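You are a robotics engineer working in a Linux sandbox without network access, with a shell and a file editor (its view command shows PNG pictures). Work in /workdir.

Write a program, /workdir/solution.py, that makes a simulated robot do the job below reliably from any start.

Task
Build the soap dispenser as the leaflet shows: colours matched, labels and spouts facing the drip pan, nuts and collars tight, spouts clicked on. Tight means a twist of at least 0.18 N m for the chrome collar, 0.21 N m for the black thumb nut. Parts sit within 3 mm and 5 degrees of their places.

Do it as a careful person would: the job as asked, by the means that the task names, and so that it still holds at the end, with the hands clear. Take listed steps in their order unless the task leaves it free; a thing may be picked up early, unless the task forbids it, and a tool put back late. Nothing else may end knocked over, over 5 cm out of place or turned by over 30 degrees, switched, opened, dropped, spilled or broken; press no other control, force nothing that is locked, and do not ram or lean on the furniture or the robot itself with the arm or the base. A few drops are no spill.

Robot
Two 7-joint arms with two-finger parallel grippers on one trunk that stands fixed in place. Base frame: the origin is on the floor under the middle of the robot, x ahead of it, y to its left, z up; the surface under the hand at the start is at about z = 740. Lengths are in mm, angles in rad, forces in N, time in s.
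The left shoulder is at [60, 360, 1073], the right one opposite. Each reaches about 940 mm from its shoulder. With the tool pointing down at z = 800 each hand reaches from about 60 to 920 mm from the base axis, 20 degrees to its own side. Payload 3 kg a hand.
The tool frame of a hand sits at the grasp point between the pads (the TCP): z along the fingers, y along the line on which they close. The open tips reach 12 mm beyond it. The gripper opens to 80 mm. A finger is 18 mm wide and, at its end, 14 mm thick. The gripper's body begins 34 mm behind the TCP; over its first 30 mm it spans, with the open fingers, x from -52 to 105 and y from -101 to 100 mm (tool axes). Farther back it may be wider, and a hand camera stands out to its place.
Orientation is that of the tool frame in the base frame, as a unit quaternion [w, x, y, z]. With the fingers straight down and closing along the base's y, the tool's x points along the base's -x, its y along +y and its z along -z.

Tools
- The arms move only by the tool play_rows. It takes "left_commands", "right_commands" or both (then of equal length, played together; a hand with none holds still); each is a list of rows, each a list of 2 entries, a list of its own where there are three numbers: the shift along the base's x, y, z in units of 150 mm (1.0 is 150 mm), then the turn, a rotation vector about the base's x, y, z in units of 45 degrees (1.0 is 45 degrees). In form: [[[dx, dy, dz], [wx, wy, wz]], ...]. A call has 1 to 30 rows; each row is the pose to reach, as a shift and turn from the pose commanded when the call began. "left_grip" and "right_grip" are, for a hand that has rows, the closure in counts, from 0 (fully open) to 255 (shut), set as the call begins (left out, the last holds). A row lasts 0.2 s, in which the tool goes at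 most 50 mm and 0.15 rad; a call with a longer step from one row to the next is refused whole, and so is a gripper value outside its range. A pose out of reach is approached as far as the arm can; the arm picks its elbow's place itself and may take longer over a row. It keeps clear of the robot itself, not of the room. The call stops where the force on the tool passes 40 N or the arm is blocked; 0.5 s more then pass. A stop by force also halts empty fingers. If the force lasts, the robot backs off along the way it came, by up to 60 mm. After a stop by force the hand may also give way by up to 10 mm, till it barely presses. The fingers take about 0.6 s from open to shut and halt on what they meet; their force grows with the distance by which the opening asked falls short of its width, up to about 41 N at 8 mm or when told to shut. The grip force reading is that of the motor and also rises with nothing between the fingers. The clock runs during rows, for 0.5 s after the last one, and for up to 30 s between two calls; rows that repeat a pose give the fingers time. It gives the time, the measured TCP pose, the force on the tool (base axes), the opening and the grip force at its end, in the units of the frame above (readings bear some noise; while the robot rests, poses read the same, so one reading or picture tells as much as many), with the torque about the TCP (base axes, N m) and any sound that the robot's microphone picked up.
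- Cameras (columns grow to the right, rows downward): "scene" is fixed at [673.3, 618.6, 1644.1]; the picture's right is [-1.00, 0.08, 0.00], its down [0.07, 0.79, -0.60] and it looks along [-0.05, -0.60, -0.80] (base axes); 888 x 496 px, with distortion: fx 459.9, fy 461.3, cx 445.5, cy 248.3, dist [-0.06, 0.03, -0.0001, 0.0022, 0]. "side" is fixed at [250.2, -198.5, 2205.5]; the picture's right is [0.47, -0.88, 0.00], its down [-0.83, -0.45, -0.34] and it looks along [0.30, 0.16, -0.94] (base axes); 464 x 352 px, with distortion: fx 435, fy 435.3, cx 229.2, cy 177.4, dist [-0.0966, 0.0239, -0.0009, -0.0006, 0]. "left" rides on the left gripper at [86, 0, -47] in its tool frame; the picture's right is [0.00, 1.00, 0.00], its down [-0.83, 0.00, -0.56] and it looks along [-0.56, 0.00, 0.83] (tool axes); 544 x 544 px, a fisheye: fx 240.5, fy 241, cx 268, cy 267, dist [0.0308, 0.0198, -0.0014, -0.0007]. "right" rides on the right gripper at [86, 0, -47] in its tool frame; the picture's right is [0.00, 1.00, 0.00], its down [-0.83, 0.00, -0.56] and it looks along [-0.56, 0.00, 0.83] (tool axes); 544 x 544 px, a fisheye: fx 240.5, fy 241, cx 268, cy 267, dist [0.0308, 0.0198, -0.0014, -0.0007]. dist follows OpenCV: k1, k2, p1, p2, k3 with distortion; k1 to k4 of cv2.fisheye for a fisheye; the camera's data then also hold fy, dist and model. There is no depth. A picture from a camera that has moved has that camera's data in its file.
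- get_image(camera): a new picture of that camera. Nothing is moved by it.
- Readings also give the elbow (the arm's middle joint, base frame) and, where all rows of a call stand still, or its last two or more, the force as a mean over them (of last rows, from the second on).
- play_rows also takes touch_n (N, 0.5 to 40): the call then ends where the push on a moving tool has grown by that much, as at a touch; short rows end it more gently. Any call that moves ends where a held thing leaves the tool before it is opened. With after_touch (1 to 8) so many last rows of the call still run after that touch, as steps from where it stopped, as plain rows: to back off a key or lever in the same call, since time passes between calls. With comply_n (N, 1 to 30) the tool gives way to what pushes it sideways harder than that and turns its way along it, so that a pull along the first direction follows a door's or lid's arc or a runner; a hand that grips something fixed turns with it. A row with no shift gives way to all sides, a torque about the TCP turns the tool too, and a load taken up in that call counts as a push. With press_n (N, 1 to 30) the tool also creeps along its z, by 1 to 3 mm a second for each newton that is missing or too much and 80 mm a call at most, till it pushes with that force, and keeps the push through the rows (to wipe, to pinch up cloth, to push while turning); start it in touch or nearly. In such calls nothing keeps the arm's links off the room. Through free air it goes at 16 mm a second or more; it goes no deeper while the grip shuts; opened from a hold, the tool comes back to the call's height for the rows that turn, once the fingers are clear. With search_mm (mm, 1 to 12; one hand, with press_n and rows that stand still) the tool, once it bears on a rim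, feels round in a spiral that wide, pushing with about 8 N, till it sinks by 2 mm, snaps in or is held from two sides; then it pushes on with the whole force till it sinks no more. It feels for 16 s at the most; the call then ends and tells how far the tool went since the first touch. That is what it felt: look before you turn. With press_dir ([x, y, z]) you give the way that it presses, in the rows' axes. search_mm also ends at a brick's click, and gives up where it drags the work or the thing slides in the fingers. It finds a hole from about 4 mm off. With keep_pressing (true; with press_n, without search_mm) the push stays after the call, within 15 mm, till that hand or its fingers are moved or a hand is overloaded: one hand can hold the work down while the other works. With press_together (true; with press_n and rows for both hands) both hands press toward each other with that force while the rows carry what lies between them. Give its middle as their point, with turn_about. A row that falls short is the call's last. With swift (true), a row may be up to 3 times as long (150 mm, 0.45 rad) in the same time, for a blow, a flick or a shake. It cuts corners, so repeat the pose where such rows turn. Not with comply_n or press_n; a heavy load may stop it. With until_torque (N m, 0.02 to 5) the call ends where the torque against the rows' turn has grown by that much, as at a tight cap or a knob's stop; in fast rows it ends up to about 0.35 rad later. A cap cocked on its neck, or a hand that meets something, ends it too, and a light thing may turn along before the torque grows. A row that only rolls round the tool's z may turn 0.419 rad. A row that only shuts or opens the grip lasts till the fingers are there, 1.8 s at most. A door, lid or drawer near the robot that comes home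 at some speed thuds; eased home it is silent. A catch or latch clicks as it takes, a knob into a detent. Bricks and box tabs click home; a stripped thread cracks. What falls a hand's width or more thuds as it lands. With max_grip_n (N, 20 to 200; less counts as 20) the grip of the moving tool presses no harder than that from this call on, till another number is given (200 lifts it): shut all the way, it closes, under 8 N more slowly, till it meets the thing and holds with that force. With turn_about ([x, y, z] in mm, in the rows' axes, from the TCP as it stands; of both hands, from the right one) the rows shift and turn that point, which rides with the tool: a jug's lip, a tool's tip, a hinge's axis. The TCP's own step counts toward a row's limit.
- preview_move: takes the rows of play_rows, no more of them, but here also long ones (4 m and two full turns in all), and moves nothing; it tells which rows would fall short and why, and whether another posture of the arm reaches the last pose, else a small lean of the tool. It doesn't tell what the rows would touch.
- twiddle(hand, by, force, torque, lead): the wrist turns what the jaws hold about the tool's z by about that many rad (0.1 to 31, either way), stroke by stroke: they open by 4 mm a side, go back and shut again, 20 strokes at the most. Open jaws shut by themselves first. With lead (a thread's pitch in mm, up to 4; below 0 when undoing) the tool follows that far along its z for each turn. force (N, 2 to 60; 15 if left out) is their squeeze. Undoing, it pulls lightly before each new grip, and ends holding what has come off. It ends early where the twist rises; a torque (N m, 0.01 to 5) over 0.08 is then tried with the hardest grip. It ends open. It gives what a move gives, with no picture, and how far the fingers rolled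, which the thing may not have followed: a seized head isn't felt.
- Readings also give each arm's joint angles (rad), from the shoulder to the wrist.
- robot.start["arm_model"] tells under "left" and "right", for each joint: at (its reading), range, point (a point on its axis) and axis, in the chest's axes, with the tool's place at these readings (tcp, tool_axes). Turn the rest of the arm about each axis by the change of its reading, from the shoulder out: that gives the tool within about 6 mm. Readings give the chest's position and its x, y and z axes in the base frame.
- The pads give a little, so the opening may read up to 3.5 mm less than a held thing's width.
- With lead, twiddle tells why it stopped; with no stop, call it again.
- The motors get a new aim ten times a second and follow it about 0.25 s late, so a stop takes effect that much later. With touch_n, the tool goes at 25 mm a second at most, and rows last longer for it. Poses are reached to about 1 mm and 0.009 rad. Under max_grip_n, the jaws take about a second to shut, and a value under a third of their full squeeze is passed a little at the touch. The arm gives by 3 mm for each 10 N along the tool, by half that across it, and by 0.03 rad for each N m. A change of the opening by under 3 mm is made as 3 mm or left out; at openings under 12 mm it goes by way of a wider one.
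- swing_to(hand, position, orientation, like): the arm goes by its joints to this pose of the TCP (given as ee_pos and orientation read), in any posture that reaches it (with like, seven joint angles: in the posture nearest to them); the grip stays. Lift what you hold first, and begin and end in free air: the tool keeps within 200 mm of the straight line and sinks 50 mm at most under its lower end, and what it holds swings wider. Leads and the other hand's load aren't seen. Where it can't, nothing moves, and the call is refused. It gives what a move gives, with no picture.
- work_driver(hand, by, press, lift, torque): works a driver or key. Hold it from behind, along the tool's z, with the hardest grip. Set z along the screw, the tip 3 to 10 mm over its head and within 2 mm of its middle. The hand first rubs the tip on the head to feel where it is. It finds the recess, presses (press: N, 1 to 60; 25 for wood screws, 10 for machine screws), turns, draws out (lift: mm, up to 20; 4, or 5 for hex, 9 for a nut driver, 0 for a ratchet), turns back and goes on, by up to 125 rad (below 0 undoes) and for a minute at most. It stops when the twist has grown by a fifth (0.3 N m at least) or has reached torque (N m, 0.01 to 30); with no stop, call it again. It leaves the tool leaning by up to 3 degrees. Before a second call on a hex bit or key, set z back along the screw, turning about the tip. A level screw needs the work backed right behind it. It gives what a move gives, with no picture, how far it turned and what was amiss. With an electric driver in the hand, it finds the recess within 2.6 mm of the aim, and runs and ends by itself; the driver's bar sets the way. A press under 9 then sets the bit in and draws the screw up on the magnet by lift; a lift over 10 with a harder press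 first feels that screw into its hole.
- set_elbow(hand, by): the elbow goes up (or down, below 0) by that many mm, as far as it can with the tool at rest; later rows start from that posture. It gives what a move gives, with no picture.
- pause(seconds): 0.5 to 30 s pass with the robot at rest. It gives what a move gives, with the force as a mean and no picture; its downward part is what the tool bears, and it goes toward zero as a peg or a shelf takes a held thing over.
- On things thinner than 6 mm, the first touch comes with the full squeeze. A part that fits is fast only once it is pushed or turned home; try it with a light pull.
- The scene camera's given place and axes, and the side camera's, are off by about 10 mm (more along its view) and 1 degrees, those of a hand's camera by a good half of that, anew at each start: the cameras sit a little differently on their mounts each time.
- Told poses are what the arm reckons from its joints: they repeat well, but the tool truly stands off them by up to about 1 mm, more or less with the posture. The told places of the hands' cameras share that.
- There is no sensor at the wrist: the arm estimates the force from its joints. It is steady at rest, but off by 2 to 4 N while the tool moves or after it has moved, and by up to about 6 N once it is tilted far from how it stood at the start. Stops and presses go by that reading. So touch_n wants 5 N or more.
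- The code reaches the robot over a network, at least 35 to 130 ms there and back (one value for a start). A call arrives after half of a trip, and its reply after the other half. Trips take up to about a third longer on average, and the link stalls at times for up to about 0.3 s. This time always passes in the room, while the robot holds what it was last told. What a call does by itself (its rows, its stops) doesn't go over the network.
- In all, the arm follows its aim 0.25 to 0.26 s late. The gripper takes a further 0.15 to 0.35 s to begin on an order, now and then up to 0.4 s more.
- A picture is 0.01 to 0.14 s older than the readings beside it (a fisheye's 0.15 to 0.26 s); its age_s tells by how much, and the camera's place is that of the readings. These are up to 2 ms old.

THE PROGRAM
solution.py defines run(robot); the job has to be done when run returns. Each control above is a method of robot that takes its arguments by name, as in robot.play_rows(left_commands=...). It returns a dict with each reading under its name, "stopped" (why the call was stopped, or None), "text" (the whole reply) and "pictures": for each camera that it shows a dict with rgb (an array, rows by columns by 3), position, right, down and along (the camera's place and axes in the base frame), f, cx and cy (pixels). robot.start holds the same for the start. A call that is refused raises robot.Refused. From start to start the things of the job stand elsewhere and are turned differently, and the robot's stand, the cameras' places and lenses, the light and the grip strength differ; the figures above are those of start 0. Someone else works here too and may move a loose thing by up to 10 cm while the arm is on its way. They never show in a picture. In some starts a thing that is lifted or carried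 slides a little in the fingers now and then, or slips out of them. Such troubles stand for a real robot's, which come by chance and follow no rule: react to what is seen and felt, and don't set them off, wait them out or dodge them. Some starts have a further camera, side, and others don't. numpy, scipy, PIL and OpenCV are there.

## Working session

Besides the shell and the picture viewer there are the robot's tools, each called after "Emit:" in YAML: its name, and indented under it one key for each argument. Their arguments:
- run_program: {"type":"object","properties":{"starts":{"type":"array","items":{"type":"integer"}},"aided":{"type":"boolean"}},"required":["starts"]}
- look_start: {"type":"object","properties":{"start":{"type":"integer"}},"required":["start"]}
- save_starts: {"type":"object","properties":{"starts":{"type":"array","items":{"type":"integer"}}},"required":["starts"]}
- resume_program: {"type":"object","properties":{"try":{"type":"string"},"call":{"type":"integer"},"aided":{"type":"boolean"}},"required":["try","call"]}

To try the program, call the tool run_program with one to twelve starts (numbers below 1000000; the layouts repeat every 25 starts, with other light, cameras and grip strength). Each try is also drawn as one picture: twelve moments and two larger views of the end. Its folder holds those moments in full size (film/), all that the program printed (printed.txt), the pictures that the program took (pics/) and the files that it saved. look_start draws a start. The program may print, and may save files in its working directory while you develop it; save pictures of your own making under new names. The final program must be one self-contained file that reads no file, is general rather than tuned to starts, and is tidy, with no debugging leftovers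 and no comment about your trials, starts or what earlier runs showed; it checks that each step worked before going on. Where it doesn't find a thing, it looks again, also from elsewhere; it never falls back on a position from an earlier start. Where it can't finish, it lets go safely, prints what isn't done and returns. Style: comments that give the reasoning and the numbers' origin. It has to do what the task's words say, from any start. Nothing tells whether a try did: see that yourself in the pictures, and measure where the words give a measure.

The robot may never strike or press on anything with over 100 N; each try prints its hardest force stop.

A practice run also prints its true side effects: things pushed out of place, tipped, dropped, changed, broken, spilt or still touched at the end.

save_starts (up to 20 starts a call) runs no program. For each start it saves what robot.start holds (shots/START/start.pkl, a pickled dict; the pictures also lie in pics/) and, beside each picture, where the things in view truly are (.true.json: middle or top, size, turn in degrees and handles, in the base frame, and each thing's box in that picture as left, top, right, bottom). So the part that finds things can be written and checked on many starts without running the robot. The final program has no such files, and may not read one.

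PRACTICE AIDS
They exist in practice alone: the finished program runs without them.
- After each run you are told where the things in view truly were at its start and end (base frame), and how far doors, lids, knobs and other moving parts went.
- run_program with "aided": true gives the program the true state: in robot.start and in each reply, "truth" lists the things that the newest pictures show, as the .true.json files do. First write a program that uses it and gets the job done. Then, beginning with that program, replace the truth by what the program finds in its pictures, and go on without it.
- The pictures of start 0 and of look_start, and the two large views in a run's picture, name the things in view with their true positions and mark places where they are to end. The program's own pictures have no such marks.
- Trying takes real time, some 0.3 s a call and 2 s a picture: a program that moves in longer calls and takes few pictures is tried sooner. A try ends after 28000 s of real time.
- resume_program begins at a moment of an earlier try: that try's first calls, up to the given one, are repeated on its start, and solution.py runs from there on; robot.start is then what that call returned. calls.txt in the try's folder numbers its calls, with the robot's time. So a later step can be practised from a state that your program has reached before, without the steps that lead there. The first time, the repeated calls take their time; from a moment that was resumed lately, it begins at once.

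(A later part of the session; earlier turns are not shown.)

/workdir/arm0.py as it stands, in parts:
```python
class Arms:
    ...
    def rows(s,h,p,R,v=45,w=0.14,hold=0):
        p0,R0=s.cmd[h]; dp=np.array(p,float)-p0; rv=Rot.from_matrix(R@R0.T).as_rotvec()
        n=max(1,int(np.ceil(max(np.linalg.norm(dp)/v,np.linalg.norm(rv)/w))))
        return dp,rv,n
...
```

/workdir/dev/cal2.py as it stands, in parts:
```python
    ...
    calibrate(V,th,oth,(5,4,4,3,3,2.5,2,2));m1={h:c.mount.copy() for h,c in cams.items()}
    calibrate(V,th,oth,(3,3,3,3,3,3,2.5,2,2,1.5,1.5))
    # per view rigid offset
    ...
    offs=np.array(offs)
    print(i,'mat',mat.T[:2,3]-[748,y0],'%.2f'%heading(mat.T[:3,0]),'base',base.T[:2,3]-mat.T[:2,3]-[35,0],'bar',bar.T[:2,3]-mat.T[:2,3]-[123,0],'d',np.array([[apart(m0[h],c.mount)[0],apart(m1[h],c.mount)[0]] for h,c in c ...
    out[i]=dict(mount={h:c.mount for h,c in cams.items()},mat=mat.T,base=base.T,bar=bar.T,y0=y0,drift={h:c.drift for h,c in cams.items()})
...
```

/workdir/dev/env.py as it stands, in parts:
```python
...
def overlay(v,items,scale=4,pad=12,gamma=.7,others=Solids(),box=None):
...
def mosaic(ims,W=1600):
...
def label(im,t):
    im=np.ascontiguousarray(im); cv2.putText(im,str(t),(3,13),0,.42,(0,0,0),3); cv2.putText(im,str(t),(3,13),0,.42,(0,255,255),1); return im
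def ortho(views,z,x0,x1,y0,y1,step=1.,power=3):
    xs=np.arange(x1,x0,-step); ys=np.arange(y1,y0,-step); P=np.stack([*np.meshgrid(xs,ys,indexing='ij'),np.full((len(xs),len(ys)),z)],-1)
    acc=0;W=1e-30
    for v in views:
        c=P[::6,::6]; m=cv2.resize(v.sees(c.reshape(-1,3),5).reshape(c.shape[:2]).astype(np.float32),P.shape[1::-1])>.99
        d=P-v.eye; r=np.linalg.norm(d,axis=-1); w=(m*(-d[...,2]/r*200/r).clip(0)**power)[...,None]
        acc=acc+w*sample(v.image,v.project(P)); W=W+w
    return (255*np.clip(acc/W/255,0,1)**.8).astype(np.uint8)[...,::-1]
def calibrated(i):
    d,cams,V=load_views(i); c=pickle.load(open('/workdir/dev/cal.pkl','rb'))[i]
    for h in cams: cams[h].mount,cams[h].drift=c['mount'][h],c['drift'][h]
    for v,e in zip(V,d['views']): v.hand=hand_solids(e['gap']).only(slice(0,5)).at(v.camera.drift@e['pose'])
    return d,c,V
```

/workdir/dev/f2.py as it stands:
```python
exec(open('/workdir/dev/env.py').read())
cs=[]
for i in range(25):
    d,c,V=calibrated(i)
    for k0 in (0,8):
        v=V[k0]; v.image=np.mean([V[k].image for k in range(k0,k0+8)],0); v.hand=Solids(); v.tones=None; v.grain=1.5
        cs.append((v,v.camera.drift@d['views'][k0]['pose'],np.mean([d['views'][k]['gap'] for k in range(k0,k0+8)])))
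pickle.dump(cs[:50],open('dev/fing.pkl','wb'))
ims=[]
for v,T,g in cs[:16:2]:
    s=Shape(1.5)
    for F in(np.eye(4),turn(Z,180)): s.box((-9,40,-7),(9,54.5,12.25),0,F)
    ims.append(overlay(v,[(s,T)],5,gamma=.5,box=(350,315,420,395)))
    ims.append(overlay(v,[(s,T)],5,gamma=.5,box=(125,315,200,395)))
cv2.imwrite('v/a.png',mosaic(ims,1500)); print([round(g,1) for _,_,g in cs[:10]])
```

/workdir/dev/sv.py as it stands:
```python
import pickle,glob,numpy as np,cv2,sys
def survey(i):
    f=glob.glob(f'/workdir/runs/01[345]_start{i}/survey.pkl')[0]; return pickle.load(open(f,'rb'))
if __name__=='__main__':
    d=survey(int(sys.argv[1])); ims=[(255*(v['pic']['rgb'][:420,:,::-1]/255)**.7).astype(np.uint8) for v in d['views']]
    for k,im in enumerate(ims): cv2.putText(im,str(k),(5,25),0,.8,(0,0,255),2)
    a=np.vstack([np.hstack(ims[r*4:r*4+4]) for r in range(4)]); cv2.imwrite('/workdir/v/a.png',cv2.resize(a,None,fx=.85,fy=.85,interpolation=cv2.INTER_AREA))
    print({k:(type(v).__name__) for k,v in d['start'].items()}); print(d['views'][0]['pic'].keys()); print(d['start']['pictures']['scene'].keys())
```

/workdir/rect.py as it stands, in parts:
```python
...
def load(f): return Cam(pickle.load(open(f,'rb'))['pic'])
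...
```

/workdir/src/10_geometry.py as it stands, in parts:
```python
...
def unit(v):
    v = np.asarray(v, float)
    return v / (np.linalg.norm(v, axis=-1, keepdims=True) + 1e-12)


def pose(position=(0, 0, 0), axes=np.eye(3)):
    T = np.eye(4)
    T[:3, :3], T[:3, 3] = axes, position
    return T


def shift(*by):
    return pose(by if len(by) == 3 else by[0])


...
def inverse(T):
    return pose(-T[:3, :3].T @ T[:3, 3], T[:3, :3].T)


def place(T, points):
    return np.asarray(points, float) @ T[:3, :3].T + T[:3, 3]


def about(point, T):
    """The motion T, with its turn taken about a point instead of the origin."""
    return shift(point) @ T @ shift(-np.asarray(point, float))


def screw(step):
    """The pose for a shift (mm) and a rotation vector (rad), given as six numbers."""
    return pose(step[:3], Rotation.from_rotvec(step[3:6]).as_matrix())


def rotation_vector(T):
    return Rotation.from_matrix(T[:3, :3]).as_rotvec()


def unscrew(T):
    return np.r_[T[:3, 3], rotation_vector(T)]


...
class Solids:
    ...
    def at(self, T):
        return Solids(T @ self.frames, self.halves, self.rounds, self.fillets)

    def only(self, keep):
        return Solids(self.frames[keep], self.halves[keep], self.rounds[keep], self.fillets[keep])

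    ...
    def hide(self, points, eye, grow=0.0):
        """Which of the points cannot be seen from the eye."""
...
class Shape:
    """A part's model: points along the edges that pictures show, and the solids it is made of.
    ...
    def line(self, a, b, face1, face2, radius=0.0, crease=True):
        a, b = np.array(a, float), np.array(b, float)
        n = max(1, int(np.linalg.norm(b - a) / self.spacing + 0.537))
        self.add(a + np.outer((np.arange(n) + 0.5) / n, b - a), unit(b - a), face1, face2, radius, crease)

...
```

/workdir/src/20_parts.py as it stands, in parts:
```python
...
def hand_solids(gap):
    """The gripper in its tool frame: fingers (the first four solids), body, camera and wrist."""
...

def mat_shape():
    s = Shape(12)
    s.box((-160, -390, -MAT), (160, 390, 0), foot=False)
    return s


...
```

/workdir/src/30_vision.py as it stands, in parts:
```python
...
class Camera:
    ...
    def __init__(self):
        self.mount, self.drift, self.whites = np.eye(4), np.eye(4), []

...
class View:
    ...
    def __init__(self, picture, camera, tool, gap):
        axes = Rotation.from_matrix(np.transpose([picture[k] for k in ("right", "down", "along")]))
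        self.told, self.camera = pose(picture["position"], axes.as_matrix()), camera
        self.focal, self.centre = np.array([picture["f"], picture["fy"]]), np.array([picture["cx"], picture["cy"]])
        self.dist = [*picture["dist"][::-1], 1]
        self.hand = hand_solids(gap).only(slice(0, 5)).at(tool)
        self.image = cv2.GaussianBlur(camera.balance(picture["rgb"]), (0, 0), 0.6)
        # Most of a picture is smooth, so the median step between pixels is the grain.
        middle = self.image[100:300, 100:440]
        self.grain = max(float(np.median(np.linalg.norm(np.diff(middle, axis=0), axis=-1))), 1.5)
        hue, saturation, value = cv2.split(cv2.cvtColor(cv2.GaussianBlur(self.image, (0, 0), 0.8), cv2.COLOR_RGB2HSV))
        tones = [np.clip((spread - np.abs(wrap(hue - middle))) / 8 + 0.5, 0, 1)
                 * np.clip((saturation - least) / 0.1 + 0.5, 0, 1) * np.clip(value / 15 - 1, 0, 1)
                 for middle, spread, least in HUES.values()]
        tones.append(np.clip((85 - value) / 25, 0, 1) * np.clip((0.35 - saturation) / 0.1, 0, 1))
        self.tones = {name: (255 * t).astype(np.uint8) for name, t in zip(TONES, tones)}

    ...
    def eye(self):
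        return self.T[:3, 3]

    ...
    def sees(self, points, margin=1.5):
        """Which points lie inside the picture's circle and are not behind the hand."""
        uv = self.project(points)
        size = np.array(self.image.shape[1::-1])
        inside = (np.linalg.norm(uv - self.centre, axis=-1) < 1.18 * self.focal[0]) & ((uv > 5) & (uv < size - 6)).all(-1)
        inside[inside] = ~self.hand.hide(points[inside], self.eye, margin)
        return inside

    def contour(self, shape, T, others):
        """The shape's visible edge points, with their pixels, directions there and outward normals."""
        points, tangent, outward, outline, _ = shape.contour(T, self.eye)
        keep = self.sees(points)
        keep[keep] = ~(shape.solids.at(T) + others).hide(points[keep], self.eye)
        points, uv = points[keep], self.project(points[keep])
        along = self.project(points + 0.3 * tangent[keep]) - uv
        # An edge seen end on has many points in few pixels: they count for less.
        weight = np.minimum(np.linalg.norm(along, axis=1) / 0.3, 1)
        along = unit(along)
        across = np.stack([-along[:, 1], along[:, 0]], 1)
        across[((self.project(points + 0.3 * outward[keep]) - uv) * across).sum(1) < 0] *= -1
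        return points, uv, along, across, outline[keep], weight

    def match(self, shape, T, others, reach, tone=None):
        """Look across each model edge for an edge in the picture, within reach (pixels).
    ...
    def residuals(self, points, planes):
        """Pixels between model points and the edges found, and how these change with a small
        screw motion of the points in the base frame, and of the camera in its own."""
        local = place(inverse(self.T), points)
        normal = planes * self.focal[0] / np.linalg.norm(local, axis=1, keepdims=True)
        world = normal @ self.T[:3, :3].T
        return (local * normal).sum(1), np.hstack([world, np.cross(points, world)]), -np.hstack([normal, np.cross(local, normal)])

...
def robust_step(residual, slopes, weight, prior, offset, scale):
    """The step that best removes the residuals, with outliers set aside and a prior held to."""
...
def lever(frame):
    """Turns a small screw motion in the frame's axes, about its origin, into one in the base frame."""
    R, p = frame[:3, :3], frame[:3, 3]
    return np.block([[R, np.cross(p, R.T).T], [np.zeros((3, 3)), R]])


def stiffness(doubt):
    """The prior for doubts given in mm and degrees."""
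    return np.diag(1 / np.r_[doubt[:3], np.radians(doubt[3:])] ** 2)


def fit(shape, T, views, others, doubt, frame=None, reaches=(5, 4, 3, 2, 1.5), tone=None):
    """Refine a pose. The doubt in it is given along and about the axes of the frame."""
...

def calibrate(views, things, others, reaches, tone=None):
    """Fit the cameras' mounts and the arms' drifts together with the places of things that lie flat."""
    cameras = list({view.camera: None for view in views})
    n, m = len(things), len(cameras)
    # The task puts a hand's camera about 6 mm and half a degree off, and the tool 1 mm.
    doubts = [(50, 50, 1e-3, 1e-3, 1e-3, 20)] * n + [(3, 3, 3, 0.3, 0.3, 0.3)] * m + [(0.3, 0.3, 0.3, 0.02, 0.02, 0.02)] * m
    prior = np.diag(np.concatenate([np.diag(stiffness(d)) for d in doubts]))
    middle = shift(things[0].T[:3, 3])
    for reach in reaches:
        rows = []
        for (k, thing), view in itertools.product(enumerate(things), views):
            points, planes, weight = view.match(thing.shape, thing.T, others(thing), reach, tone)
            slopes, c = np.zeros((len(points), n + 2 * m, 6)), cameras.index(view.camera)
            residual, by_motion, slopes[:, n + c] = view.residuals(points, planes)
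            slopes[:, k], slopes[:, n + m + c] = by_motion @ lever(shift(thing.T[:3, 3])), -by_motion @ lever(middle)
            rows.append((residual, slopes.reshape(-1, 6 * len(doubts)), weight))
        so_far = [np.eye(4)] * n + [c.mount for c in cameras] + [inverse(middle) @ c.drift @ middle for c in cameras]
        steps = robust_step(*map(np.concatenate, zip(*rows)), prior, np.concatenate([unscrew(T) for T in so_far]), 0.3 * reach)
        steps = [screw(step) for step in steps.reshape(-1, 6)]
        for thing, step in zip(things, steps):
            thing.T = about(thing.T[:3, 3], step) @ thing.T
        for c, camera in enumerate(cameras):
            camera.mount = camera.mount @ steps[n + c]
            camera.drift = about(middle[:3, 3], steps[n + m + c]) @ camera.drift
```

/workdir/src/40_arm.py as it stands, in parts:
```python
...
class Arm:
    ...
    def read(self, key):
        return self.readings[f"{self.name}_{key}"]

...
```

```bash
cd /workdir && python - <<'E'
s=open('src/20_parts.py').read()
s=s.replace('''def mat_shape():''','''def pads_shape():
    """The outline of the two black pads at full opening, as the hand's camera sees it."""
    s = Shape(1)
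    for side in (1, -1):
        corners = np.array([(8.75, 43, 9.35), (8.75, 49.55, 9.35), (8.75, 49.55, -5.1),
                            (-10.4, 49.55, -5.1), (-10.4, 43, -5.1)]) * (1, side, 1)
        for a, b in zip(corners, corners[1:]):
            s.line(a + unit(b - a), b - unit(b - a), X - Z, Z - X)
    return s


def mat_shape():''')
open('src/20_parts.py','w').write(s)
s=open('src/30_vision.py').read()
s=s.replace('''        self.hand = hand_solids(gap).only(slice(0, 5)).at(tool)
''','''        self.tool, self.hand = tool, hand_solids(gap).only(slice(0, 5)).at(tool)
''')
s=s.replace('''        """The shape's visible edge points, with their pixels, directions there and outward normals."""
        points, tangent, outward, outline, _ = shape.contour(T, self.eye)
        keep = self.sees(points)
        keep[keep] = ~(shape.solids.at(T) + others).hide(points[keep], self.eye)
''','''        """The shape's visible edge points, with their pixels, directions there and outward normals.
        The other solids may hide it; None says that nothing does, not even the hand."""
        points, tangent, outward, outline, _ = shape.contour(T, self.eye)
        keep = np.ones(len(points), bool)
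        if others is not None:
            keep = self.sees(points)
            keep[keep] = ~(shape.solids.at(T) + others).hide(points[keep], self.eye)
''')
s=s.replace('''def calibrate(views, things, others, reaches, tone=None):
    """Fit the cameras' mounts and the arms' drifts together with the places of things that lie flat."""
''','''def calibrate(views, things, others, reaches, tone=None, pads=None):
    """Fit the cameras' mounts and the arms' drifts together with the places of things that lie flat.

    The pads ride with the camera, free of the arm's errors, so they count ten times.
    """
''')
s=s.replace('''        so_far = [''','''        for view in views if pads else ():
            points, planes, weight = view.match(pads, view.camera.drift @ view.tool, None, 2 * reach)
            slopes = np.zeros((len(points), n + 2 * m, 6))
            residual, _, slopes[:, n + cameras.index(view.camera)] = view.residuals(points, planes)
            rows.append((residual / 2, slopes.reshape(-1, 6 * len(doubts)) / 2, 40 * weight))
        so_far = [''')
open('src/30_vision.py','w').write(s)
s=open('dev/cal2.py').read()
s=s.replace("calibrate(V,th,oth,(3,3,3,3,3,3,2.5,2,2,1.5,1.5))","calibrate(V,th,oth,(4,4,3,3,2.5,2,2,1.5,1.5),pads=pads_shape())")
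s=s.replace("'he z',np.array([c.mount[2,3] for c in cams.values()]))","unscrew(inverse(mat.T)@cams['right'].drift@mat.T)[:3])")
open('dev/cal2.py','w').write(s)
E
OMP_NUM_THREADS=1 python dev/cal2.py && python dev/f2.py >/dev/null && python dev/f3.py | tail -1
```

```text
0 mat [0.16 1.53] 0.04 base [ 0.51 -0.64] bar [ 0.16 -0.35] d [2.24 1.71 1.13 1.07] offs [0.42 0.51 0.61] [-0.38 -0.19  0.17  0.    0.   -0.  ] [0.38 0.19 0.12]
1 mat [-1.18 -0.31] 0.06 base [ 0.74 -0.07] bar [-0.61 -0.76] d [2.71 1.96 1.96 1.48] offs [0.39 0.59 0.79] [ 0.78  0.44  0.73  0.   -0.    0.  ] [-0.78 -0.44 -0.18]
2 mat [-0.98  2.06] 0.05 base [ 0.75 -0.79] bar [ 0.16 -0.97] d [0.43 0.81 1.37 1.05] offs [0.21 0.44 0.47] [ 0.37 -0.33 -0.19  0.    0.01  0.  ] [-0.37  0.33  0.12]
3 mat [-0.55  1.68] 0.02 base [ 0.77 -0.48] bar [-0.26 -0.61] d [2.61 3.12 1.4  1.01] offs [0.46 0.48 0.47] [ 0.1  -0.64  0.95  0.01 -0.   -0.  ] [-0.1   0.64 -0.02]
4 mat [ 0.01 -0.55] -0.00 base [ 0.83 -0.64] bar [ 0.05 -0.58] d [2.04 1.4  1.14 0.68] offs [0.26 0.61 0.5 ] [-0.32  0.83  0.48  0.    0.    0.  ] [ 0.32 -0.83 -0.08]
5 mat [-1.29  1.13] 0.12 base [ 0.85 -0.94] bar [ 0.56 -0.25] d [2.46 2.06 1.92 1.55] offs [0.59 0.65 0.79] [ 0.14 -0.21  0.23  0.01  0.    0.  ] [-0.14  0.21  0.59]
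6 mat [0.03 1.7 ] 0.02 base [ 0.73 -0.75] bar [ 0.52 -0.81] d [2.3  1.7  1.3  0.96] offs [0.46 0.72 0.63] [ 0.01 -0.61 -0.38 -0.    0.   -0.  ] [-0.01  0.61  0.35]
7 mat [ 0.14 -0.18] 0.01 base [ 1.11 -0.99] bar [ 0.3  -0.65] d [2.65 2.29 2.01 1.26] offs [0.53 0.75 0.82] [-0.34  0.9   0.6  -0.   -0.01 -0.  ] [ 0.34 -0.9  -0.23]
8 mat [0.77 1.64] 0.07 base [-0.1  -0.15] bar [-0.04  0.09] d [2.31 2.49 0.71 1.25] offs [0.61 0.5  0.63] [ 0.45 -0.89  0.87  0.01 -0.   -0.02] [-0.45  0.89 -0.24]
9 mat [-0.04  0.39] 0.08 base [ 0.87 -0.62] bar [ 0.02 -1.2 ] d [2.59 2.25 1.51 0.7 ] offs [0.54 0.9  0.58] [-0.43  0.49 -0.76 -0.01  0.    0.  ] [ 0.43 -0.49  0.07]
10 mat [0.63 2.21] 0.03 base [ 1.09 -0.69] bar [ 0.43 -0.96] d [2.   1.35 1.55 1.12] offs [0.64 0.73 0.47] [-1.08 -0.76 -0.01 -0.01 -0.   -0.01] [1.08 0.76 0.1 ]
11 mat [-1.11  1.36] 0.18 base [ 0.44 -0.58] bar [-0.06  0.18] d [2.85 2.73 1.81 1.57] offs [0.63 0.58 0.6 ] [ 0.63  0.07  0.74 -0.    0.   -0.01] [-0.63 -0.07 -0.51]
12 mat [0.58 2.83] 0.06 base [ 0.31 -1.34] bar [ 0.21 -0.48] d [2.51 2.06 1.09 1.53] offs [0.63 0.69 0.68] [-0.35 -0.22 -0.31 -0.    0.01  0.  ] [ 0.35  0.22 -0.27]
13 mat [ 0.67 -1.8 ] 0.03 base [0.77 1.41] bar [0.27 1.48] d [3.17 2.3  1.45 1.35] offs [0.55 0.78 0.73] [-0.12  0.72 -0.13  0.    0.01  0.01] [ 0.12 -0.72 -0.38]
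14 mat [0.78 0.  ] -0.02 base [ 0.27 -0.75] bar [-0.19 -0.25] d [2.06 1.04 1.65 0.81] offs [0.34 0.35 0.52] [-0.31  0.75  0.9   0.   -0.   -0.  ] [ 0.31 -0.75  0.22]
15 mat [0.06 0.28] 0.05 base [ 0.89 -0.34] bar [ 0.13 -0.05] d [2.43 1.45 1.43 1.23] offs [0.4  0.56 0.64] [-0.26  0.18  0.59  0.01 -0.01 -0.01] [ 0.26 -0.18  0.24]
16 mat [ 0.36 -0.77] -0.04 base [ 0.29 -1.18] bar [ 0.34 -0.28] d [3.03 2.24 1.14 1.02] offs [0.82 0.77 0.51] [-0.27  0.49  0.58  0.    0.   -0.01] [ 0.27 -0.49  0.22]
17 mat [ 0.79 -0.13] 0.13 base [ 0.34 -0.75] bar [ 0.09 -0.47] d [1.66 1.03 1.79 0.85] offs [0.63 0.73 0.34] [-0.51  0.4   0.15  0.    0.   -0.01] [ 0.51 -0.4   0.56]
18 mat [-0.11 -0.29] -0.03 base [ 1.01 -0.4 ] bar [ 0.1  -0.89] d [3.08 1.56 2.11 0.42] offs [0.33 0.61 0.68] [-0.05  0.43  0.33  0.01  0.   -0.  ] [ 0.05 -0.43  0.48]
19 mat [1.33 1.05] -0.01 base [ 0.64 -0.29] bar [ 0.39 -0.51] d [2.43 1.56 0.95 1.01] offs [0.42 0.68 0.68] [-0.89 -0.3   0.04  0.02  0.   -0.01] [0.89 0.3  0.23]
20 mat [1.24 1.01] -0.06 base [ 0.24 -1.2 ] bar [-0.12 -0.78] d [2.61 0.41 2.05 1.01] offs [0.25 0.72 0.62] [-0.52  0.41  0.15  0.    0.    0.01] [ 0.52 -0.41 -0.08]
21 mat [-0.71 -0.3 ] 0.09 base [ 0.9  -0.18] bar [ 0.28 -0.41] d [2.01 1.33 1.17 0.81] offs [0.4  0.62 0.58] [-0.2   0.55 -0.57  0.01  0.01 -0.  ] [ 0.2  -0.55  0.1 ]
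22 mat [ 0.44 -0.33] -0.01 base [ 0.99 -1.12] bar [ 0.22 -0.48] d [2.45 1.85 1.77 0.74] offs [0.43 0.58 0.53] [-0.52  0.49  0.03  0.01  0.   -0.  ] [ 0.52 -0.49  0.  ]
23 mat [2.02 0.55] -0.06 base [ 0.08 -0.88] bar [-0.03 -0.54] d [1.6  1.51 1.57 0.76] offs [0.39 0.55 0.66] [-0.55  0.49  0.19  0.    0.   -0.  ] [ 0.55 -0.49  0.02]
24 mat [-0.81 -0.25] 0.15 base [ 0.9  -0.01] bar [-0.05  0.05] d [2.29 2.44 0.97 1.46] offs [0.36 0.42 0.39] [ 0.45  0.11  0.41  0.01 -0.01 -0.01] [-0.45 -0.11 -0.27]
[-10.36   8.75  49.52  -5.18   9.26] [ 0.05  0.07 -0.01] [0.99 0.58 0.49] 0.12051152215580452 80.86
```

```bash
cd /workdir && cat > dev/f4.py <<'E'
exec(open('/workdir/dev/env.py').read())
cs=pickle.load(open('dev/fing.pkl','rb')); sh=pads_shape(); ims=[]
for c,(v,T,g) in enumerate(cs[:14]):
    pts,pl,w=v.match(sh,T,None,5); r,s,_=v.residuals(pts,pl); loc=place(inverse(T),pts)
    key=np.select([np.isclose(loc[:,2],9.35,atol=.01),np.isclose(loc[:,0],8.75,atol=.01),np.isclose(loc[:,0],-10.4,atol=.01)],[0,1,3],2)+4*(loc[:,1]<0)
    print(c,np.array([np.median(r[key==k]) for k in range(8)]))
    if c<6: ims.append(overlay(v,[(sh,T)],3,gamma=.5,others=None))
cv2.imwrite('v/a.png',mosaic(ims,1750))
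E
python dev/f4.py
```

```text
0 [-0.57  0.16  0.59  0.19 -0.3   0.56  1.48  0.54]
1 [-0.84  0.11  0.22  0.73  1.13  0.35  0.04 -0.6 ]
2 [ 0.74  0.59 -0.32 -0.61 -1.04  0.25  1.02  0.94]
3 [ 0.3  -0.18 -0.15  0.15 -0.21 -0.54 -0.5   0.19]
4 [ 0.43   nan  4.72 -0.12 -0.89  1.53  1.8   0.42]
5 [ 0.74  0.16  0.12  0.23 -1.    0.15  0.51  0.49]
6 [-2.54  2.61  2.91  0.63  2.73 -1.86  0.03 -0.25]
7 [-0.5   0.69  0.73  0.72  0.51  0.91  0.18 -0.53]
8 [-0.4  -1.78 -1.12 -0.26  0.65  0.69  0.08 -0.13]
9 [-0.07 -0.08 -0.23 -0.26  0.03 -0.4   0.07  0.21]
10 [ 1.52   nan  4.56 -0.31 -1.42 -0.16  0.12 -0.1 ]
11 [ 0.98  0.    0.21 -0.05 -0.55  0.15 -0.1   0.  ]
12 [-0.12  3.28  2.35  0.18 -0.18 -0.17  0.3  -0.04]
13 [ 1.15  0.26 -0.79 -1.07 -1.48 -0.56  0.65  1.73]
numpy/_core/fromnumeric.py:3860: RuntimeWarning: Mean of empty slice.
  return _methods._mean(a, axis=axis, dtype=dtype,
numpy/_core/_methods.py:144: RuntimeWarning: invalid value encountered in scalar divide
  ret = ret.dtype.type(ret / rcount)
```

```bash
cd /workdir && python - <<'E'
s=open('src/30_vision.py').read()
old=s[s.index("def calibrate("):]
new='''def calibrate(views, things, others, reaches, tone=None, mounts=True):
    """Fit the cameras' mounts and the arms' drifts together with the places of things that lie flat."""
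    cameras = list({view.camera: None for view in views})
    n, m = len(things), len(cameras)
    # The task puts a hand's camera about 6 mm and half a degree off, and the tool 1 mm.
    doubts = ([(50, 50, 1e-3, 1e-3, 1e-3, 20)] * n + [(3, 3, 3, 0.3, 0.3, 0.3)] * m
              + [(0.3, 0.3, 0.3, 0.02, 0.02, 0.02)] * m)
    prior = np.diag(np.concatenate([np.diag(stiffness(d)) for d in doubts]))
    middle = shift(things[0].T[:3, 3])
    for reach in reaches:
        rows = []
        for (k, thing), view in itertools.product(enumerate(things), views):
            points, planes, weight = view.match(thing.shape, thing.T, others(thing), reach, tone)
            residual, by_motion, by_mount = view.residuals(points, planes)
            slopes, c = np.zeros((len(points), n + 2 * m, 6)), cameras.index(view.camera)
            slopes[:, k] = by_motion @ lever(shift(thing.T[:3, 3]))
            slopes[:, n + c], slopes[:, n + m + c] = by_mount * mounts, -by_motion @ lever(middle)
            rows.append((residual, slopes.reshape(-1, 6 * len(doubts)), weight))
        so_far = ([np.zeros(6)] * n + [unscrew(c.mount) * mounts for c in cameras]
                  + [unscrew(inverse(middle) @ c.drift @ middle) for c in cameras])
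        steps = robust_step(*map(np.concatenate, zip(*rows)), prior, np.concatenate(so_far), 0.3 * reach)
        steps = [screw(step) for step in steps.reshape(-1, 6)]
        for thing, step in zip(things, steps):
            thing.T = about(thing.T[:3, 3], step) @ thing.T
        for c, camera in enumerate(cameras):
            camera.mount = camera.mount @ steps[n + c]
            camera.drift = about(middle[:3, 3], steps[n + m + c]) @ camera.drift


def centre_on_pads(camera, views):
    """Correct a camera's place by its view of the pads, which the arm's own errors don't touch."""
    shifts = []
    for view in views:
        if view.camera is camera:
            tool = camera.drift @ view.tool
            seen = fit(pads_shape(), tool, [view], None, (3, 3, 3, 1e-3, 1e-3, 1e-3), reaches=(8, 6, 4, 3, 2))
            shifts.append((tool - seen)[:3, 3] @ view.T[:3, :3])
    camera.mount = camera.mount @ shift(np.median(shifts, axis=0))
'''
s=s.replace(old,new); open('src/30_vision.py','w').write(s)
s=open('dev/cal2.py').read()
s=s.replace("calibrate(V,th,oth,(4,4,3,3,2.5,2,2,1.5,1.5),pads=pads_shape())","[centre_on_pads(c,V) for c in cams.values()]; calibrate(V,th,oth,(4,3,2.5,2,2),mounts=False)")
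open('dev/cal2.py','w').write(s)
E
OMP_NUM_THREADS=1 python dev/cal2.py && python dev/f2.py >/dev/null && python dev/f3.py | tail -1 && python dev/f4.py
```

```text
0 mat [0.16 1.8 ] 0.02 base [ 0.63 -0.79] bar [ 0.12 -0.48] d [1.37 0.64 1.11 0.91] offs [0.41 0.52 0.44] [-0.41 -0.29  0.06  0.01  0.   -0.01] [ 0.41  0.29 -0.15]
1 mat [-1.18  0.05] 0.06 base [ 0.63 -0.87] bar [-0.33 -0.97] d [2.39 0.74 2.21 1.13] offs [0.48 0.6  0.56] [1.1  0.67 0.86 0.   0.01 0.  ] [-1.1  -0.67 -0.47]
2 mat [-0.16  1.71] -0.07 base [-0.16 -0.72] bar [-1.18 -0.44] d [1.48 1.26 1.43 0.84] offs [0.48 0.57 0.63] [ 0.55 -0.22 -0.84 -0.01  0.01 -0.01] [-0.55  0.22 -0.28]
3 mat [-0.67  1.42] 0.06 base [ 0.97 -0.36] bar [ 0.18 -0.09] d [1.13 0.61 1.41 0.78] offs [0.42 0.53 0.37] [ 0.06 -0.73  0.22  0.01 -0.   -0.01] [-0.06  0.73 -0.1 ]
4 mat [ 0.12 -0.56] 0.01 base [ 0.55 -0.63] bar [-0.11 -0.72] d [2.57 0.91 1.2  0.6 ] offs [0.34 0.57 0.52] [-0.25  0.96  0.76  0.02 -0.   -0.  ] [ 0.25 -0.96 -0.35]
5 mat [-0.89  0.76] -0.02 base [ 0.72 -0.31] bar [0.05 0.05] d [1.7  0.97 1.83 1.3 ] offs [0.44 0.71 0.5 ] [ 0.44 -0.41  0.19  0.01  0.01 -0.01] [-0.44  0.41  0.31]
6 mat [0.28 1.15] -0.04 base [ 0.41 -0.03] bar [-0.1   0.19] d [0.78 0.76 1.38 0.8 ] offs [0.36 0.53 0.48] [ 0.06 -0.69 -0.61  0.    0.01 -0.01] [-0.06  0.69  0.22]
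7 mat [ 0.26 -1.03] -0.01 base [ 0.78 -0.12] bar [0.56 0.25] d [2.16 1.04 1.92 1.16] offs [0.43 0.73 0.5 ] [-0.45  0.88  1.16  0.01 -0.    0.  ] [ 0.45 -0.88 -0.35]
8 mat [0.3 1.9] 0.04 base [ 0.74 -0.72] bar [ 0.35 -0.41] d [1.08 0.55 0.61 1.01] offs [0.41 0.52 0.6 ] [ 0.39 -0.81  0.32  0.    0.01 -0.01] [-0.39  0.81 -0.77]
9 mat [0.13 0.08] 0.10 base [ 0.74 -0.89] bar [ 0.13 -0.8 ] d [1.73 0.37 1.56 0.57] offs [0.3  0.59 0.51] [-0.56  0.9  -0.35 -0.    0.01 -0.01] [ 0.56 -0.9  -0.18]
10 mat [0.59 2.16] 0.03 base [ 1.1  -0.75] bar [ 0.32 -0.78] d [1.74 0.98 1.53 0.96] offs [0.69 0.72 0.51] [-1.01 -0.75 -0.61 -0.    0.01 -0.01] [ 1.01  0.75 -0.05]
11 mat [-1.31  1.5 ] 0.14 base [ 0.95 -0.74] bar [ 0.36 -0.24] d [1.25 0.47 1.67 1.19] offs [0.29 0.54 0.62] [ 0.83  0.08  0.37 -0.   -0.   -0.01] [-0.83 -0.08 -0.71]
12 mat [0.58 2.43] 0.00 base [ 0.36 -0.73] bar [ 0.18 -0.05] d [1.18 0.92 0.98 1.32] offs [0.59 0.58 0.45] [-0.22 -0.26 -0.63 -0.    0.01 -0.  ] [ 0.22  0.26 -0.24]
13 mat [0.83 0.09] -0.10 base [ 0.57 -0.83] bar [ 0.37 -0.69] d [2.09 1.05 1.42 1.07] offs [0.48 0.79 0.6 ] [-0.06  0.92  1.05  0.02 -0.    0.01] [ 0.06 -0.92 -0.63]
14 mat [0.53 0.53] -0.07 base [ 0.48 -1.06] bar [ 0.17 -0.95] d [2.08 1.05 1.69 0.7 ] offs [0.41 0.63 0.39] [-0.34  0.62  1.25  0.01 -0.    0.01] [ 0.34 -0.62 -0.08]
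15 mat [-0.1   1.07] -0.01 base [ 0.65 -1.31] bar [-0.14 -0.98] d [2.62 1.72 1.46 0.98] offs [0.48 0.96 0.6 ] [ 0.07  0.28  0.91 -0.   -0.01 -0.  ] [-0.07 -0.28 -0.24]
16 mat [ 0.72 -0.09] -0.09 base [ 0.61 -1.45] bar [ 0.08 -1.36] d [2.53 1.05 1.24 0.8 ] offs [0.42 0.78 0.48] [-0.49  0.31  1.    0.01 -0.    0.  ] [ 0.49 -0.31 -0.23]
17 mat [0.83 0.42] 0.04 base [ 0.34 -1.02] bar [ 0.08 -1.05] d [1.97 0.58 1.93 0.71] offs [0.3  0.79 0.44] [-0.5   0.32  0.21  0.02 -0.01 -0.  ] [ 0.5  -0.32  0.25]
18 mat [-0.02 -0.36] -0.08 base [ 0.6  -0.67] bar [-0.06 -0.84] d [2.62 1.07 2.3  0.35] offs [0.4  0.6  0.55] [-0.02  0.71  1.28  0.01 -0.    0.  ] [ 0.02 -0.71  0.35]
19 mat [1.2  1.66] -0.03 base [ 0.76 -1.08] bar [ 0.25 -1.16] d [2.   1.07 1.   0.88] offs [0.44 0.83 0.54] [-0.85 -0.34  0.49  0.02  0.   -0.01] [ 0.85  0.34 -0.37]
20 mat [ 1.27 -0.65] -0.06 base [0.32 0.51] bar [0.06 0.91] d [2.58 0.25 1.93 0.95] offs [0.3  0.71 0.57] [-0.54  0.48  0.46  0.01  0.   -0.  ] [ 0.54 -0.48 -0.06]
21 mat [-0.65 -0.46] 0.08 base [ 0.99 -0.05] bar [ 0.28 -0.17] d [1.49 0.87 1.14 0.7 ] offs [0.45 0.71 0.4 ] [-0.28  0.54 -0.17  0.    0.01 -0.01] [ 0.28 -0.54 -0.15]
22 mat [ 0.71 -0.24] -0.12 base [ 0.3  -0.88] bar [-0.42 -0.88] d [1.75 0.94 1.84 0.74] offs [0.52 0.71 0.58] [-0.26  0.34  0.42  0.01  0.    0.  ] [ 0.26 -0.34 -0.2 ]
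23 mat [2.13 0.8 ] -0.09 base [ 0.26 -0.72] bar [ 0.15 -0.99] d [2.16 0.82 1.73 0.62] offs [0.51 0.76 0.68] [-0.81  0.38  0.36  0.    0.    0.  ] [ 0.81 -0.38 -0.31]
24 mat [-1.12 -0.02] 0.13 base [ 0.99 -0.25] bar [-0.02 -0.28] d [1.14 0.56 1.09 1.26] offs [0.36 0.58 0.36] [ 0.42  0.16  0.01  0.    0.01 -0.01] [-0.42 -0.16 -1.09]
[-10.37   8.75  49.5   -5.1    9.34] [ 0.07 -0.05 -0.01] [0.65 0.85 0.21] 0.11986516952972218 82.0
0 [-0.63  1.77  1.88  0.28  0.43  2.26  2.32 -0.26]
1 [-0.67  0.12  0.13  0.53  1.14  0.4   0.03 -0.61]
2 [ 1.32  2.14  0.74 -0.5  -1.36 -1.63 -0.52  0.48]
3 [ 0.52 -0.24 -0.43 -0.09 -0.14 -0.38 -0.43  0.15]
4 [ 0.36  4.68  3.16 -0.72 -0.75  2.76  3.09  0.94]
5 [ 0.93  0.35  0.    0.03 -0.93  0.32  0.58  0.38]
6 [-1.38  3.06  2.83  0.56  1.42  2.85  2.16 -0.64]
7 [-0.31  0.71  0.52  0.46  0.52  0.95  0.16 -0.61]
8 [ 0.57 -1.77 -1.63 -0.6  -0.79 -2.13 -1.07  0.58]
9 [-0.13 -0.04 -0.1  -0.15  0.05 -0.25  0.09  0.2 ]
10 [ 0.9   3.69  1.9  -0.75 -1.07  1.46  1.73  0.81]
11 [ 1.15  0.    0.05 -0.2  -0.78 -0.02 -0.09  0.15]
12 [-0.89  3.68  2.95  0.25  0.72  2.89  2.27 -0.23]
13 [ 1.47  0.61 -0.76 -1.39 -1.43 -0.49  0.64  1.62]
```

```bash
cd /workdir && cat > dev/f5.py <<'E'
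exec(open('/workdir/dev/env.py').read())
for i in (2,4):
    d,c,V=calibrated(i); print(i)
    for k,(v,e) in enumerate(zip(V,d['views'])):
        R=inverse(e['pose'])@v.told; tool=v.camera.drift@v.tool
        seen=fit(pads_shape(),tool,[v],None,(3,3,3,1e-3,1e-3,1e-3),reaches=(8,6,4,3,2))
        print(k,R[:3,3],np.degrees(rotation_vector(R)),e['pic']['age_s'],'pads',(inverse(tool)@seen)[:3,3])
E
python dev/f5.py
```

```text
2
0 [ 89.5    1.72 -46.3 ] [-26.87 -26.75  87.09] 0.24 pads [0.63 1.98 0.05]
1 [ 89.52   1.04 -47.07] [-26.76 -26.73  87.09] 0.227 pads [ 0.68  1.25 -0.62]
2 [ 88.68   1.95 -46.57] [-26.85 -26.75  87.06] 0.23 pads [-0.18  2.25 -0.18]
3 [ 87.18   2.22 -46.  ] [-26.77 -26.88  87.12] 0.233 pads [ 1.58  0.12 -1.6 ]
4 [ 89.23  -1.6  -46.15] [-26.74 -26.76  87.04] 0.223 pads [ 0.39 -1.41  0.31]
5 [ 89.72  -1.45 -46.86] [-26.79 -26.83  87.09] 0.227 pads [ 0.79 -1.36 -0.55]
6 [ 88.15  -2.25 -45.28] [-26.83 -26.89  87.06] 0.24 pads [-0.89 -2.16  0.92]
7 [ 86.4   -1.42 -46.22] [-26.74 -26.83  87.04] 0.24 pads [-2.51 -1.24  0.09]
8 [ 85.89   0.03 -46.93] [-26.91 -26.71  87.11] 0.182 pads [-0.03  0.25  0.13]
9 [ 85.89   0.53 -47.01] [-26.8  -26.81  87.16] 0.205 pads [-0.    0.47  0.03]
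10 [ 86.01   0.16 -47.09] [-26.94 -26.76  87.19] 0.195 pads [ 0.04  0.23 -0.08]
11 [ 86.    -0.24 -47.15] [-26.7  -26.74  87.07] 0.175 pads [ 0.23 -0.27  0.08]
12 [ 85.77  -0.07 -47.02] [-26.91 -26.87  87.09] 0.198 pads [-0.13 -0.1  -0.12]
13 [ 85.95   0.08 -47.04] [-26.85 -26.81  87.05] 0.201 pads [ 0.05  0.1  -0.04]
14 [ 85.5   -0.18 -46.95] [-26.82 -26.86  87.02] 0.181 pads [-0.33 -0.18  0.04]
15 [ 85.51  -0.16 -47.34] [-26.7  -26.79  87.08] 0.185 pads [-0.32 -0.22 -0.08]
4
0 [ 85.3   -1.11 -47.68] [-26.69 -26.8   87.08] 0.233 pads [ 0.06 -1.04  0.24]
1 [ 84.9   -1.25 -47.79] [-26.73 -26.77  87.12] 0.238 pads [-0.27 -1.16  0.09]
2 [ 85.97  -1.42 -47.47] [-26.8  -26.76  87.09] 0.25 pads [ 0.78 -1.21  0.36]
3 [ 87.14  -0.67 -48.34] [-26.7  -26.71  87.18] 0.228 pads [ 1.97 -0.6  -0.38]
4 [ 84.2    0.51 -47.74] [-26.76 -26.77  87.18] 0.245 pads [-0.98  0.6   0.07]
5 [ 84.42   0.57 -47.11] [-26.68 -26.87  87.04] 0.238 pads [-0.78  0.62  0.74]
6 [ 85.26   1.16 -48.13] [-26.79 -26.91  87.04] 0.232 pads [-0.09  1.26 -0.43]
7 [ 86.49   1.1  -47.58] [-26.95 -26.83  87.03] 0.225 pads [ 1.23  1.59 -0.02]
8 [ 85.9   -0.19 -47.  ] [-26.74 -26.74  87.12] 0.187 pads [0.04 0.01 0.  ]
9 [ 85.84  -0.17 -46.79] [-26.67 -26.79  87.1 ] 0.205 pads [ 0.   -0.04  0.2 ]
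10 [ 85.8   -0.27 -47.06] [-26.71 -26.81  87.08] 0.204 pads [-0.12 -0.14 -0.06]
11 [ 85.85  -0.03 -46.81] [-26.71 -26.89  87.  ] 0.205 pads [-0.1   0.05  0.16]
12 [ 86.    -0.28 -47.  ] [-26.88 -26.72  87.16] 0.206 pads [ 0.09 -0.08 -0.11]
13 [ 85.83   0.04 -47.06] [-26.69 -26.74  87.16] 0.209 pads [ 0.04 -0.01 -0.05]
14 [ 85.87   0.33 -47.05] [-26.75 -26.8   87.18] 0.209 pads [-0.07  0.35 -0.11]
15 [ 85.69   0.21 -46.86] [-26.92 -26.87  87.09] 0.202 pads [-0.37  0.34 -0.19]
```

```bash
cd /workdir && python - <<'E'
s=open('src/30_vision.py').read()
s=s.replace('''        axes = Rotation.from_matrix(np.transpose([picture[k] for k in ("right", "down", "along")]))
        self.told, self.camera = pose(picture["position"], axes.as_matrix()), camera
''','''        # The camera is rigid with the tool, so its place follows from the tool's: the fingers and
        # what they hold then always stand at the same place in the picture.
        if camera.nominal is None:
            axes = Rotation.from_matrix(np.transpose([picture[k] for k in ("right", "down", "along")]))
            camera.nominal = inverse(tool) @ pose(picture["position"], axes.as_matrix())
        self.told, self.camera = tool @ camera.nominal, camera
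''')
s=s.replace("self.mount, self.drift, self.whites = np.eye(4), np.eye(4), []","self.nominal, self.mount, self.drift, self.whites = None, np.eye(4), np.eye(4), []")
open('src/30_vision.py','w').write(s)
s=open('dev/cal2.py').read()
s=s.replace("'offs',offs.std(0)","'offs',offs[:8].std(0),offs[8:].std(0)").replace("*[1,1,1,57,57,57],unscrew(inverse(mat.T)@cams['right'].drift@mat.T)[:3])","[:3])")
open('dev/cal2.py','w').write(s)
E
OMP_NUM_THREADS=1 python dev/cal2.py && python dev/f2.py >/dev/null && python dev/f3.py | tail -1
```

```text
0 mat [-0.01  0.19] 0.01 base [0.58 0.11] bar [0.16 0.24] d [1.27 0.68 1.45 0.8 ] offs [0.46 0.38 0.48] [0.44 0.52 0.42] [-0.29  0.09 -0.17]
1 mat [-0.48  0.04] -0.01 base [ 0.65 -1.03] bar [-0.04 -0.81] d [2.4  1.09 1.79 1.05] offs [0.33 0.49 0.51] [0.6  0.68 0.59] [0.29 0.68 0.96]
2 mat [-0.33  0.75] 0.01 base [ 0.88 -0.7 ] bar [ 0.13 -0.75] d [1.03 0.41 1.3  0.77] offs [0.3  0.27 0.49] [0.4  0.5  0.48] [-0.24  0.29 -0.17]
3 mat [-0.17  0.44] 0.03 base [ 0.83 -0.34] bar [ 0.31 -0.15] d [1.46 0.44 2.39 0.69] offs [0.32 0.47 0.43] [0.55 0.48 0.24] [-0.17 -0.09  0.31]
4 mat [0.25 0.09] 0.03 base [ 0.48 -0.47] bar [-0.11 -0.33] d [2.3  0.4  0.88 0.7 ] offs [0.29 0.39 0.56] [0.37 0.67 0.54] [0.   0.55 0.37]
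5 mat [ 0.24 -0.13] -0.02 base [0.72 0.12] bar [0.36 0.31] d [2.11 0.54 1.73 1.18] offs [0.41 0.51 0.56] [0.38 0.95 0.52] [-0.21 -0.    0.44]
6 mat [ 0.55 -0.51] -0.01 base [0.6  0.76] bar [-0.05  0.63] d [1.07 1.06 1.28 0.81] offs [0.17 0.37 0.49] [0.57 0.64 0.42] [-0.27 -0.08 -0.57]
7 mat [-0.18  0.37] 0.03 base [ 0.7  -0.46] bar [ 0.21 -0.06] d [1.74 0.62 1.46 1.08] offs [0.28 0.34 0.4 ] [0.54 0.77 0.38] [-0.09  0.22  0.84]
8 mat [0.13 0.7 ] -0.01 base [ 0.92 -0.54] bar [ 0.25 -0.49] d [1.96 0.57 0.95 0.76] offs [0.3  0.56 0.54] [0.3  0.51 0.43] [ 0.33 -0.06  0.41]
9 mat [0.16 1.1 ] 0.02 base [ 0.69 -1.  ] bar [-0.2  -0.89] d [1.71 0.93 1.34 0.56] offs [0.35 0.38 0.66] [0.37 0.43 0.37] [-0.43  0.14 -0.72]
10 mat [0.11 0.82] 0.07 base [1.03 0.06] bar [0.28 0.15] d [1.27 0.49 1.31 0.97] offs [0.62 0.5  0.37] [0.43 0.72 0.46] [-0.66 -0.27 -0.36]
11 mat [-0.27  1.16] 0.13 base [ 0.91 -0.6 ] bar [ 0.32 -0.16] d [1.52 0.17 2.02 0.94] offs [0.2  0.5  0.54] [0.46 0.59 0.74] [-0.02 -0.03  0.61]
12 mat [0.36 0.31] 0.02 base [0.61 0.14] bar [-0.08  0.62] d [0.91 0.68 1.47 1.13] offs [0.42 0.34 0.35] [0.39 0.76 0.49] [-0.28  0.26 -1.01]
13 mat [-0.15 -0.57] 0.02 base [0.6  0.62] bar [0.13 0.52] d [1.67 0.52 1.22 0.97] offs [0.16 0.52 0.43] [0.38 0.56 0.56] [0.33 0.54 0.93]
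14 mat [-0.    0.81] 0.03 base [ 0.33 -0.73] bar [-0.37 -0.59] d [1.99 0.43 1.42 0.49] offs [0.17 0.33 0.41] [0.26 0.62 0.53] [0.21 0.43 0.66]
15 mat [-0.41  0.53] 0.05 base [ 0.71 -0.78] bar [ 0.12 -0.4 ] d [2.49 1.03 1.63 0.99] offs [0.37 0.87 0.47] [0.29 0.73 0.58] [0.58 0.43 1.07]
16 mat [ 0.23 -0.86] -0.01 base [0.54 0.13] bar [ 0.07 -0.04] d [1.96 0.36 1.13 0.9 ] offs [0.41 0.4  0.54] [0.43 0.86 0.57] [ 0.1  -0.03  0.37]
17 mat [-0.34  0.18] 0.10 base [ 0.74 -0.07] bar [-0.07  0.05] d [1.4  0.4  1.74 0.71] offs [0.41 0.47 0.41] [0.32 0.63 0.37] [-0.1   0.05 -0.51]
18 mat [-0.15  0.25] -0.07 base [ 0.67 -0.63] bar [-0.05 -0.67] d [2.69 0.28 1.99 0.78] offs [0.27 0.42 0.66] [0.31 0.6  0.47] [0.19 0.18 0.85]
19 mat [0.2  0.51] -0.03 base [ 0.86 -0.25] bar [0.17 0.12] d [1.8  0.59 1.53 0.88] offs [0.33 0.28 0.61] [0.51 0.63 0.51] [-0.13 -0.   -0.07]
20 mat [ 0.43 -0.92] -0.10 base [0.41 0.37] bar [-0.16  0.54] d [2.79 0.13 1.33 1.13] offs [0.18 0.43 0.51] [0.46 0.82 0.61] [0.13 0.35 0.5 ]
21 mat [0.52 0.12] 0.04 base [0.55 0.23] bar [-0.03  0.27] d [1.03 0.73 0.59 0.76] offs [0.29 0.32 0.53] [0.28 0.78 0.45] [-0.58 -0.02 -0.34]
22 mat [ 0.15 -0.34] -0.06 base [ 0.34 -0.06] bar [-0.53  0.28] d [1.77 0.52 1.61 1.04] offs [0.3  0.28 0.48] [0.49 0.67 0.55] [ 0.1  -0.02 -0.09]
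23 mat [0.6  0.82] 0.00 base [ 0.69 -0.65] bar [ 0.36 -0.64] d [1.3  0.31 1.38 0.83] offs [0.36 0.55 0.64] [0.45 0.71 0.59] [-0.29  0.06  0.16]
24 mat [0.67 0.61] 0.06 base [ 0.55 -0.67] bar [ 0.01 -0.63] d [1.12 0.39 0.93 0.94] offs [0.23 0.33 0.49] [0.4  0.56 0.34] [ 0.16 -0.15  0.19]
[-10.38   8.75  49.51  -5.11   9.33] [ 0.07  0.   -0.01] [0.02 0.01 0.02] 0.11649917332389609 82.0
```

```bash
cd /workdir && sed 's/\[centre_on_pads(c,V) for c in cams.values()\]; calibrate(V,th,oth,(4,3,2.5,2,2),mounts=False)/calibrate(V,th,oth,(3,3,2.5,2,2,2))/' dev/cal2.py > dev/cal3.py && OMP_NUM_THREADS=1 python dev/cal3.py | cut -c1-170 | head -8 && python dev/f2.py >/dev/null && echo 'print(off[0::2].mean(0),off[1::2].mean(0),off[0::2].std(0),off[1::2].std(0))' >> dev/f3.py && python dev/f3.py | tail -2
```

```text
0 mat [0.05 0.35] 0.01 base [0.46 0.33] bar [0.2 0. ] d [1.54 0.01 1.54 0.01] offs [0.13 0.41 0.45] [0.26 0.38 0.47] [-0.38  0.11  0.28]
1 mat [-0.45 -0.22] 0.01 base [ 0.61 -0.35] bar [ 0.   -0.63] d [1.64 0.02 2.41 0.04] offs [0.26 0.61 0.47] [0.3  0.26 0.64] [0.14 0.63 0.3 ]
2 mat [-0.13  0.29] 0.03 base [ 0.58 -0.05] bar [ 0.19 -0.27] d [0.98 0.   0.73 0.01] offs [0.15 0.32 0.43] [0.42 0.21 0.47] [-0.28  0.29  0.05]
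3 mat [-0.02  0.16] 0.04 base [0.65 0.24] bar [0.21 0.04] d [1.19 0.01 2.58 0.01] offs [0.21 0.42 0.37] [0.5  0.38 0.3 ] [-0.21 -0.04  0.05]
4 mat [ 0.22 -0.06] 0.02 base [ 0.43 -0.15] bar [ 0.22 -0.27] d [2.06 0.02 1.3  0.01] offs [0.22 0.49 0.5 ] [0.26 0.27 0.55] [-0.02  0.59  0.23]
5 mat [0.2  0.25] -0.02 base [0.4  0.05] bar [ 0.44 -0.11] d [1.83 0.04 1.28 0.01] offs [0.4  0.48 0.54] [0.3  0.39 0.56] [-0.25  0.21  0.13]
6 mat [ 0.47 -0.41] 0.04 base [0.54 0.7 ] bar [0.03 0.68] d [2.04 0.05 1.11 0.03] offs [0.11 0.26 0.48] [0.33 0.49 0.49] [-0.38 -0.01  0.22]
7 mat [-0.15  0.25] 0.05 base [0.44 0.01] bar [0.04 0.  ] d [1.12 0.03 1.4  0.03] offs [0.31 0.39 0.42] [0.2  0.43 0.51] [-0.15  0.35  0.31]
[-10.42   8.75  49.62  -4.94   9.53] [ 0.09  0.38 -0.01] [0.24 0.37 0.46] 0.1143427277597073 84.0
[-0.03  0.09 -0.1 ] [0.2  0.67 0.08] [0.26 0.25 0.49] [0.15 0.19 0.42]
```

```bash
cd /workdir && sed -i 's/(8.75, 43, 9.35), (8.75, 49.55, 9.35), (8.75, 49.55, -5.1),/(8.8, 43, 9.5), (8.8, 49.6, 9.5), (8.8, 49.6, -4.95),/; s/(-10.4, 49.55, -5.1), (-10.4, 43, -5.1)/(-10.35, 49.6, -4.95), (-10.35, 43, -4.95)/' src/20_parts.py && OMP_NUM_THREADS=1 python dev/cal2.py >/dev/null && cat > dev/o1.py <<'E'
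exec(open('/workdir/dev/env.py').read())
ims=[]
for i in (0,3,7,12,16,22):
    d,c,V=calibrated(i); y0=c['y0']
    ims.append(label(ortho(V,746,530,1150,y0-620,y0+800,1.6,power=6),i))
cv2.imwrite('v/a.png',mosaic(ims,1790))
E
python dev/o1.py
```

```text
(no output)
```

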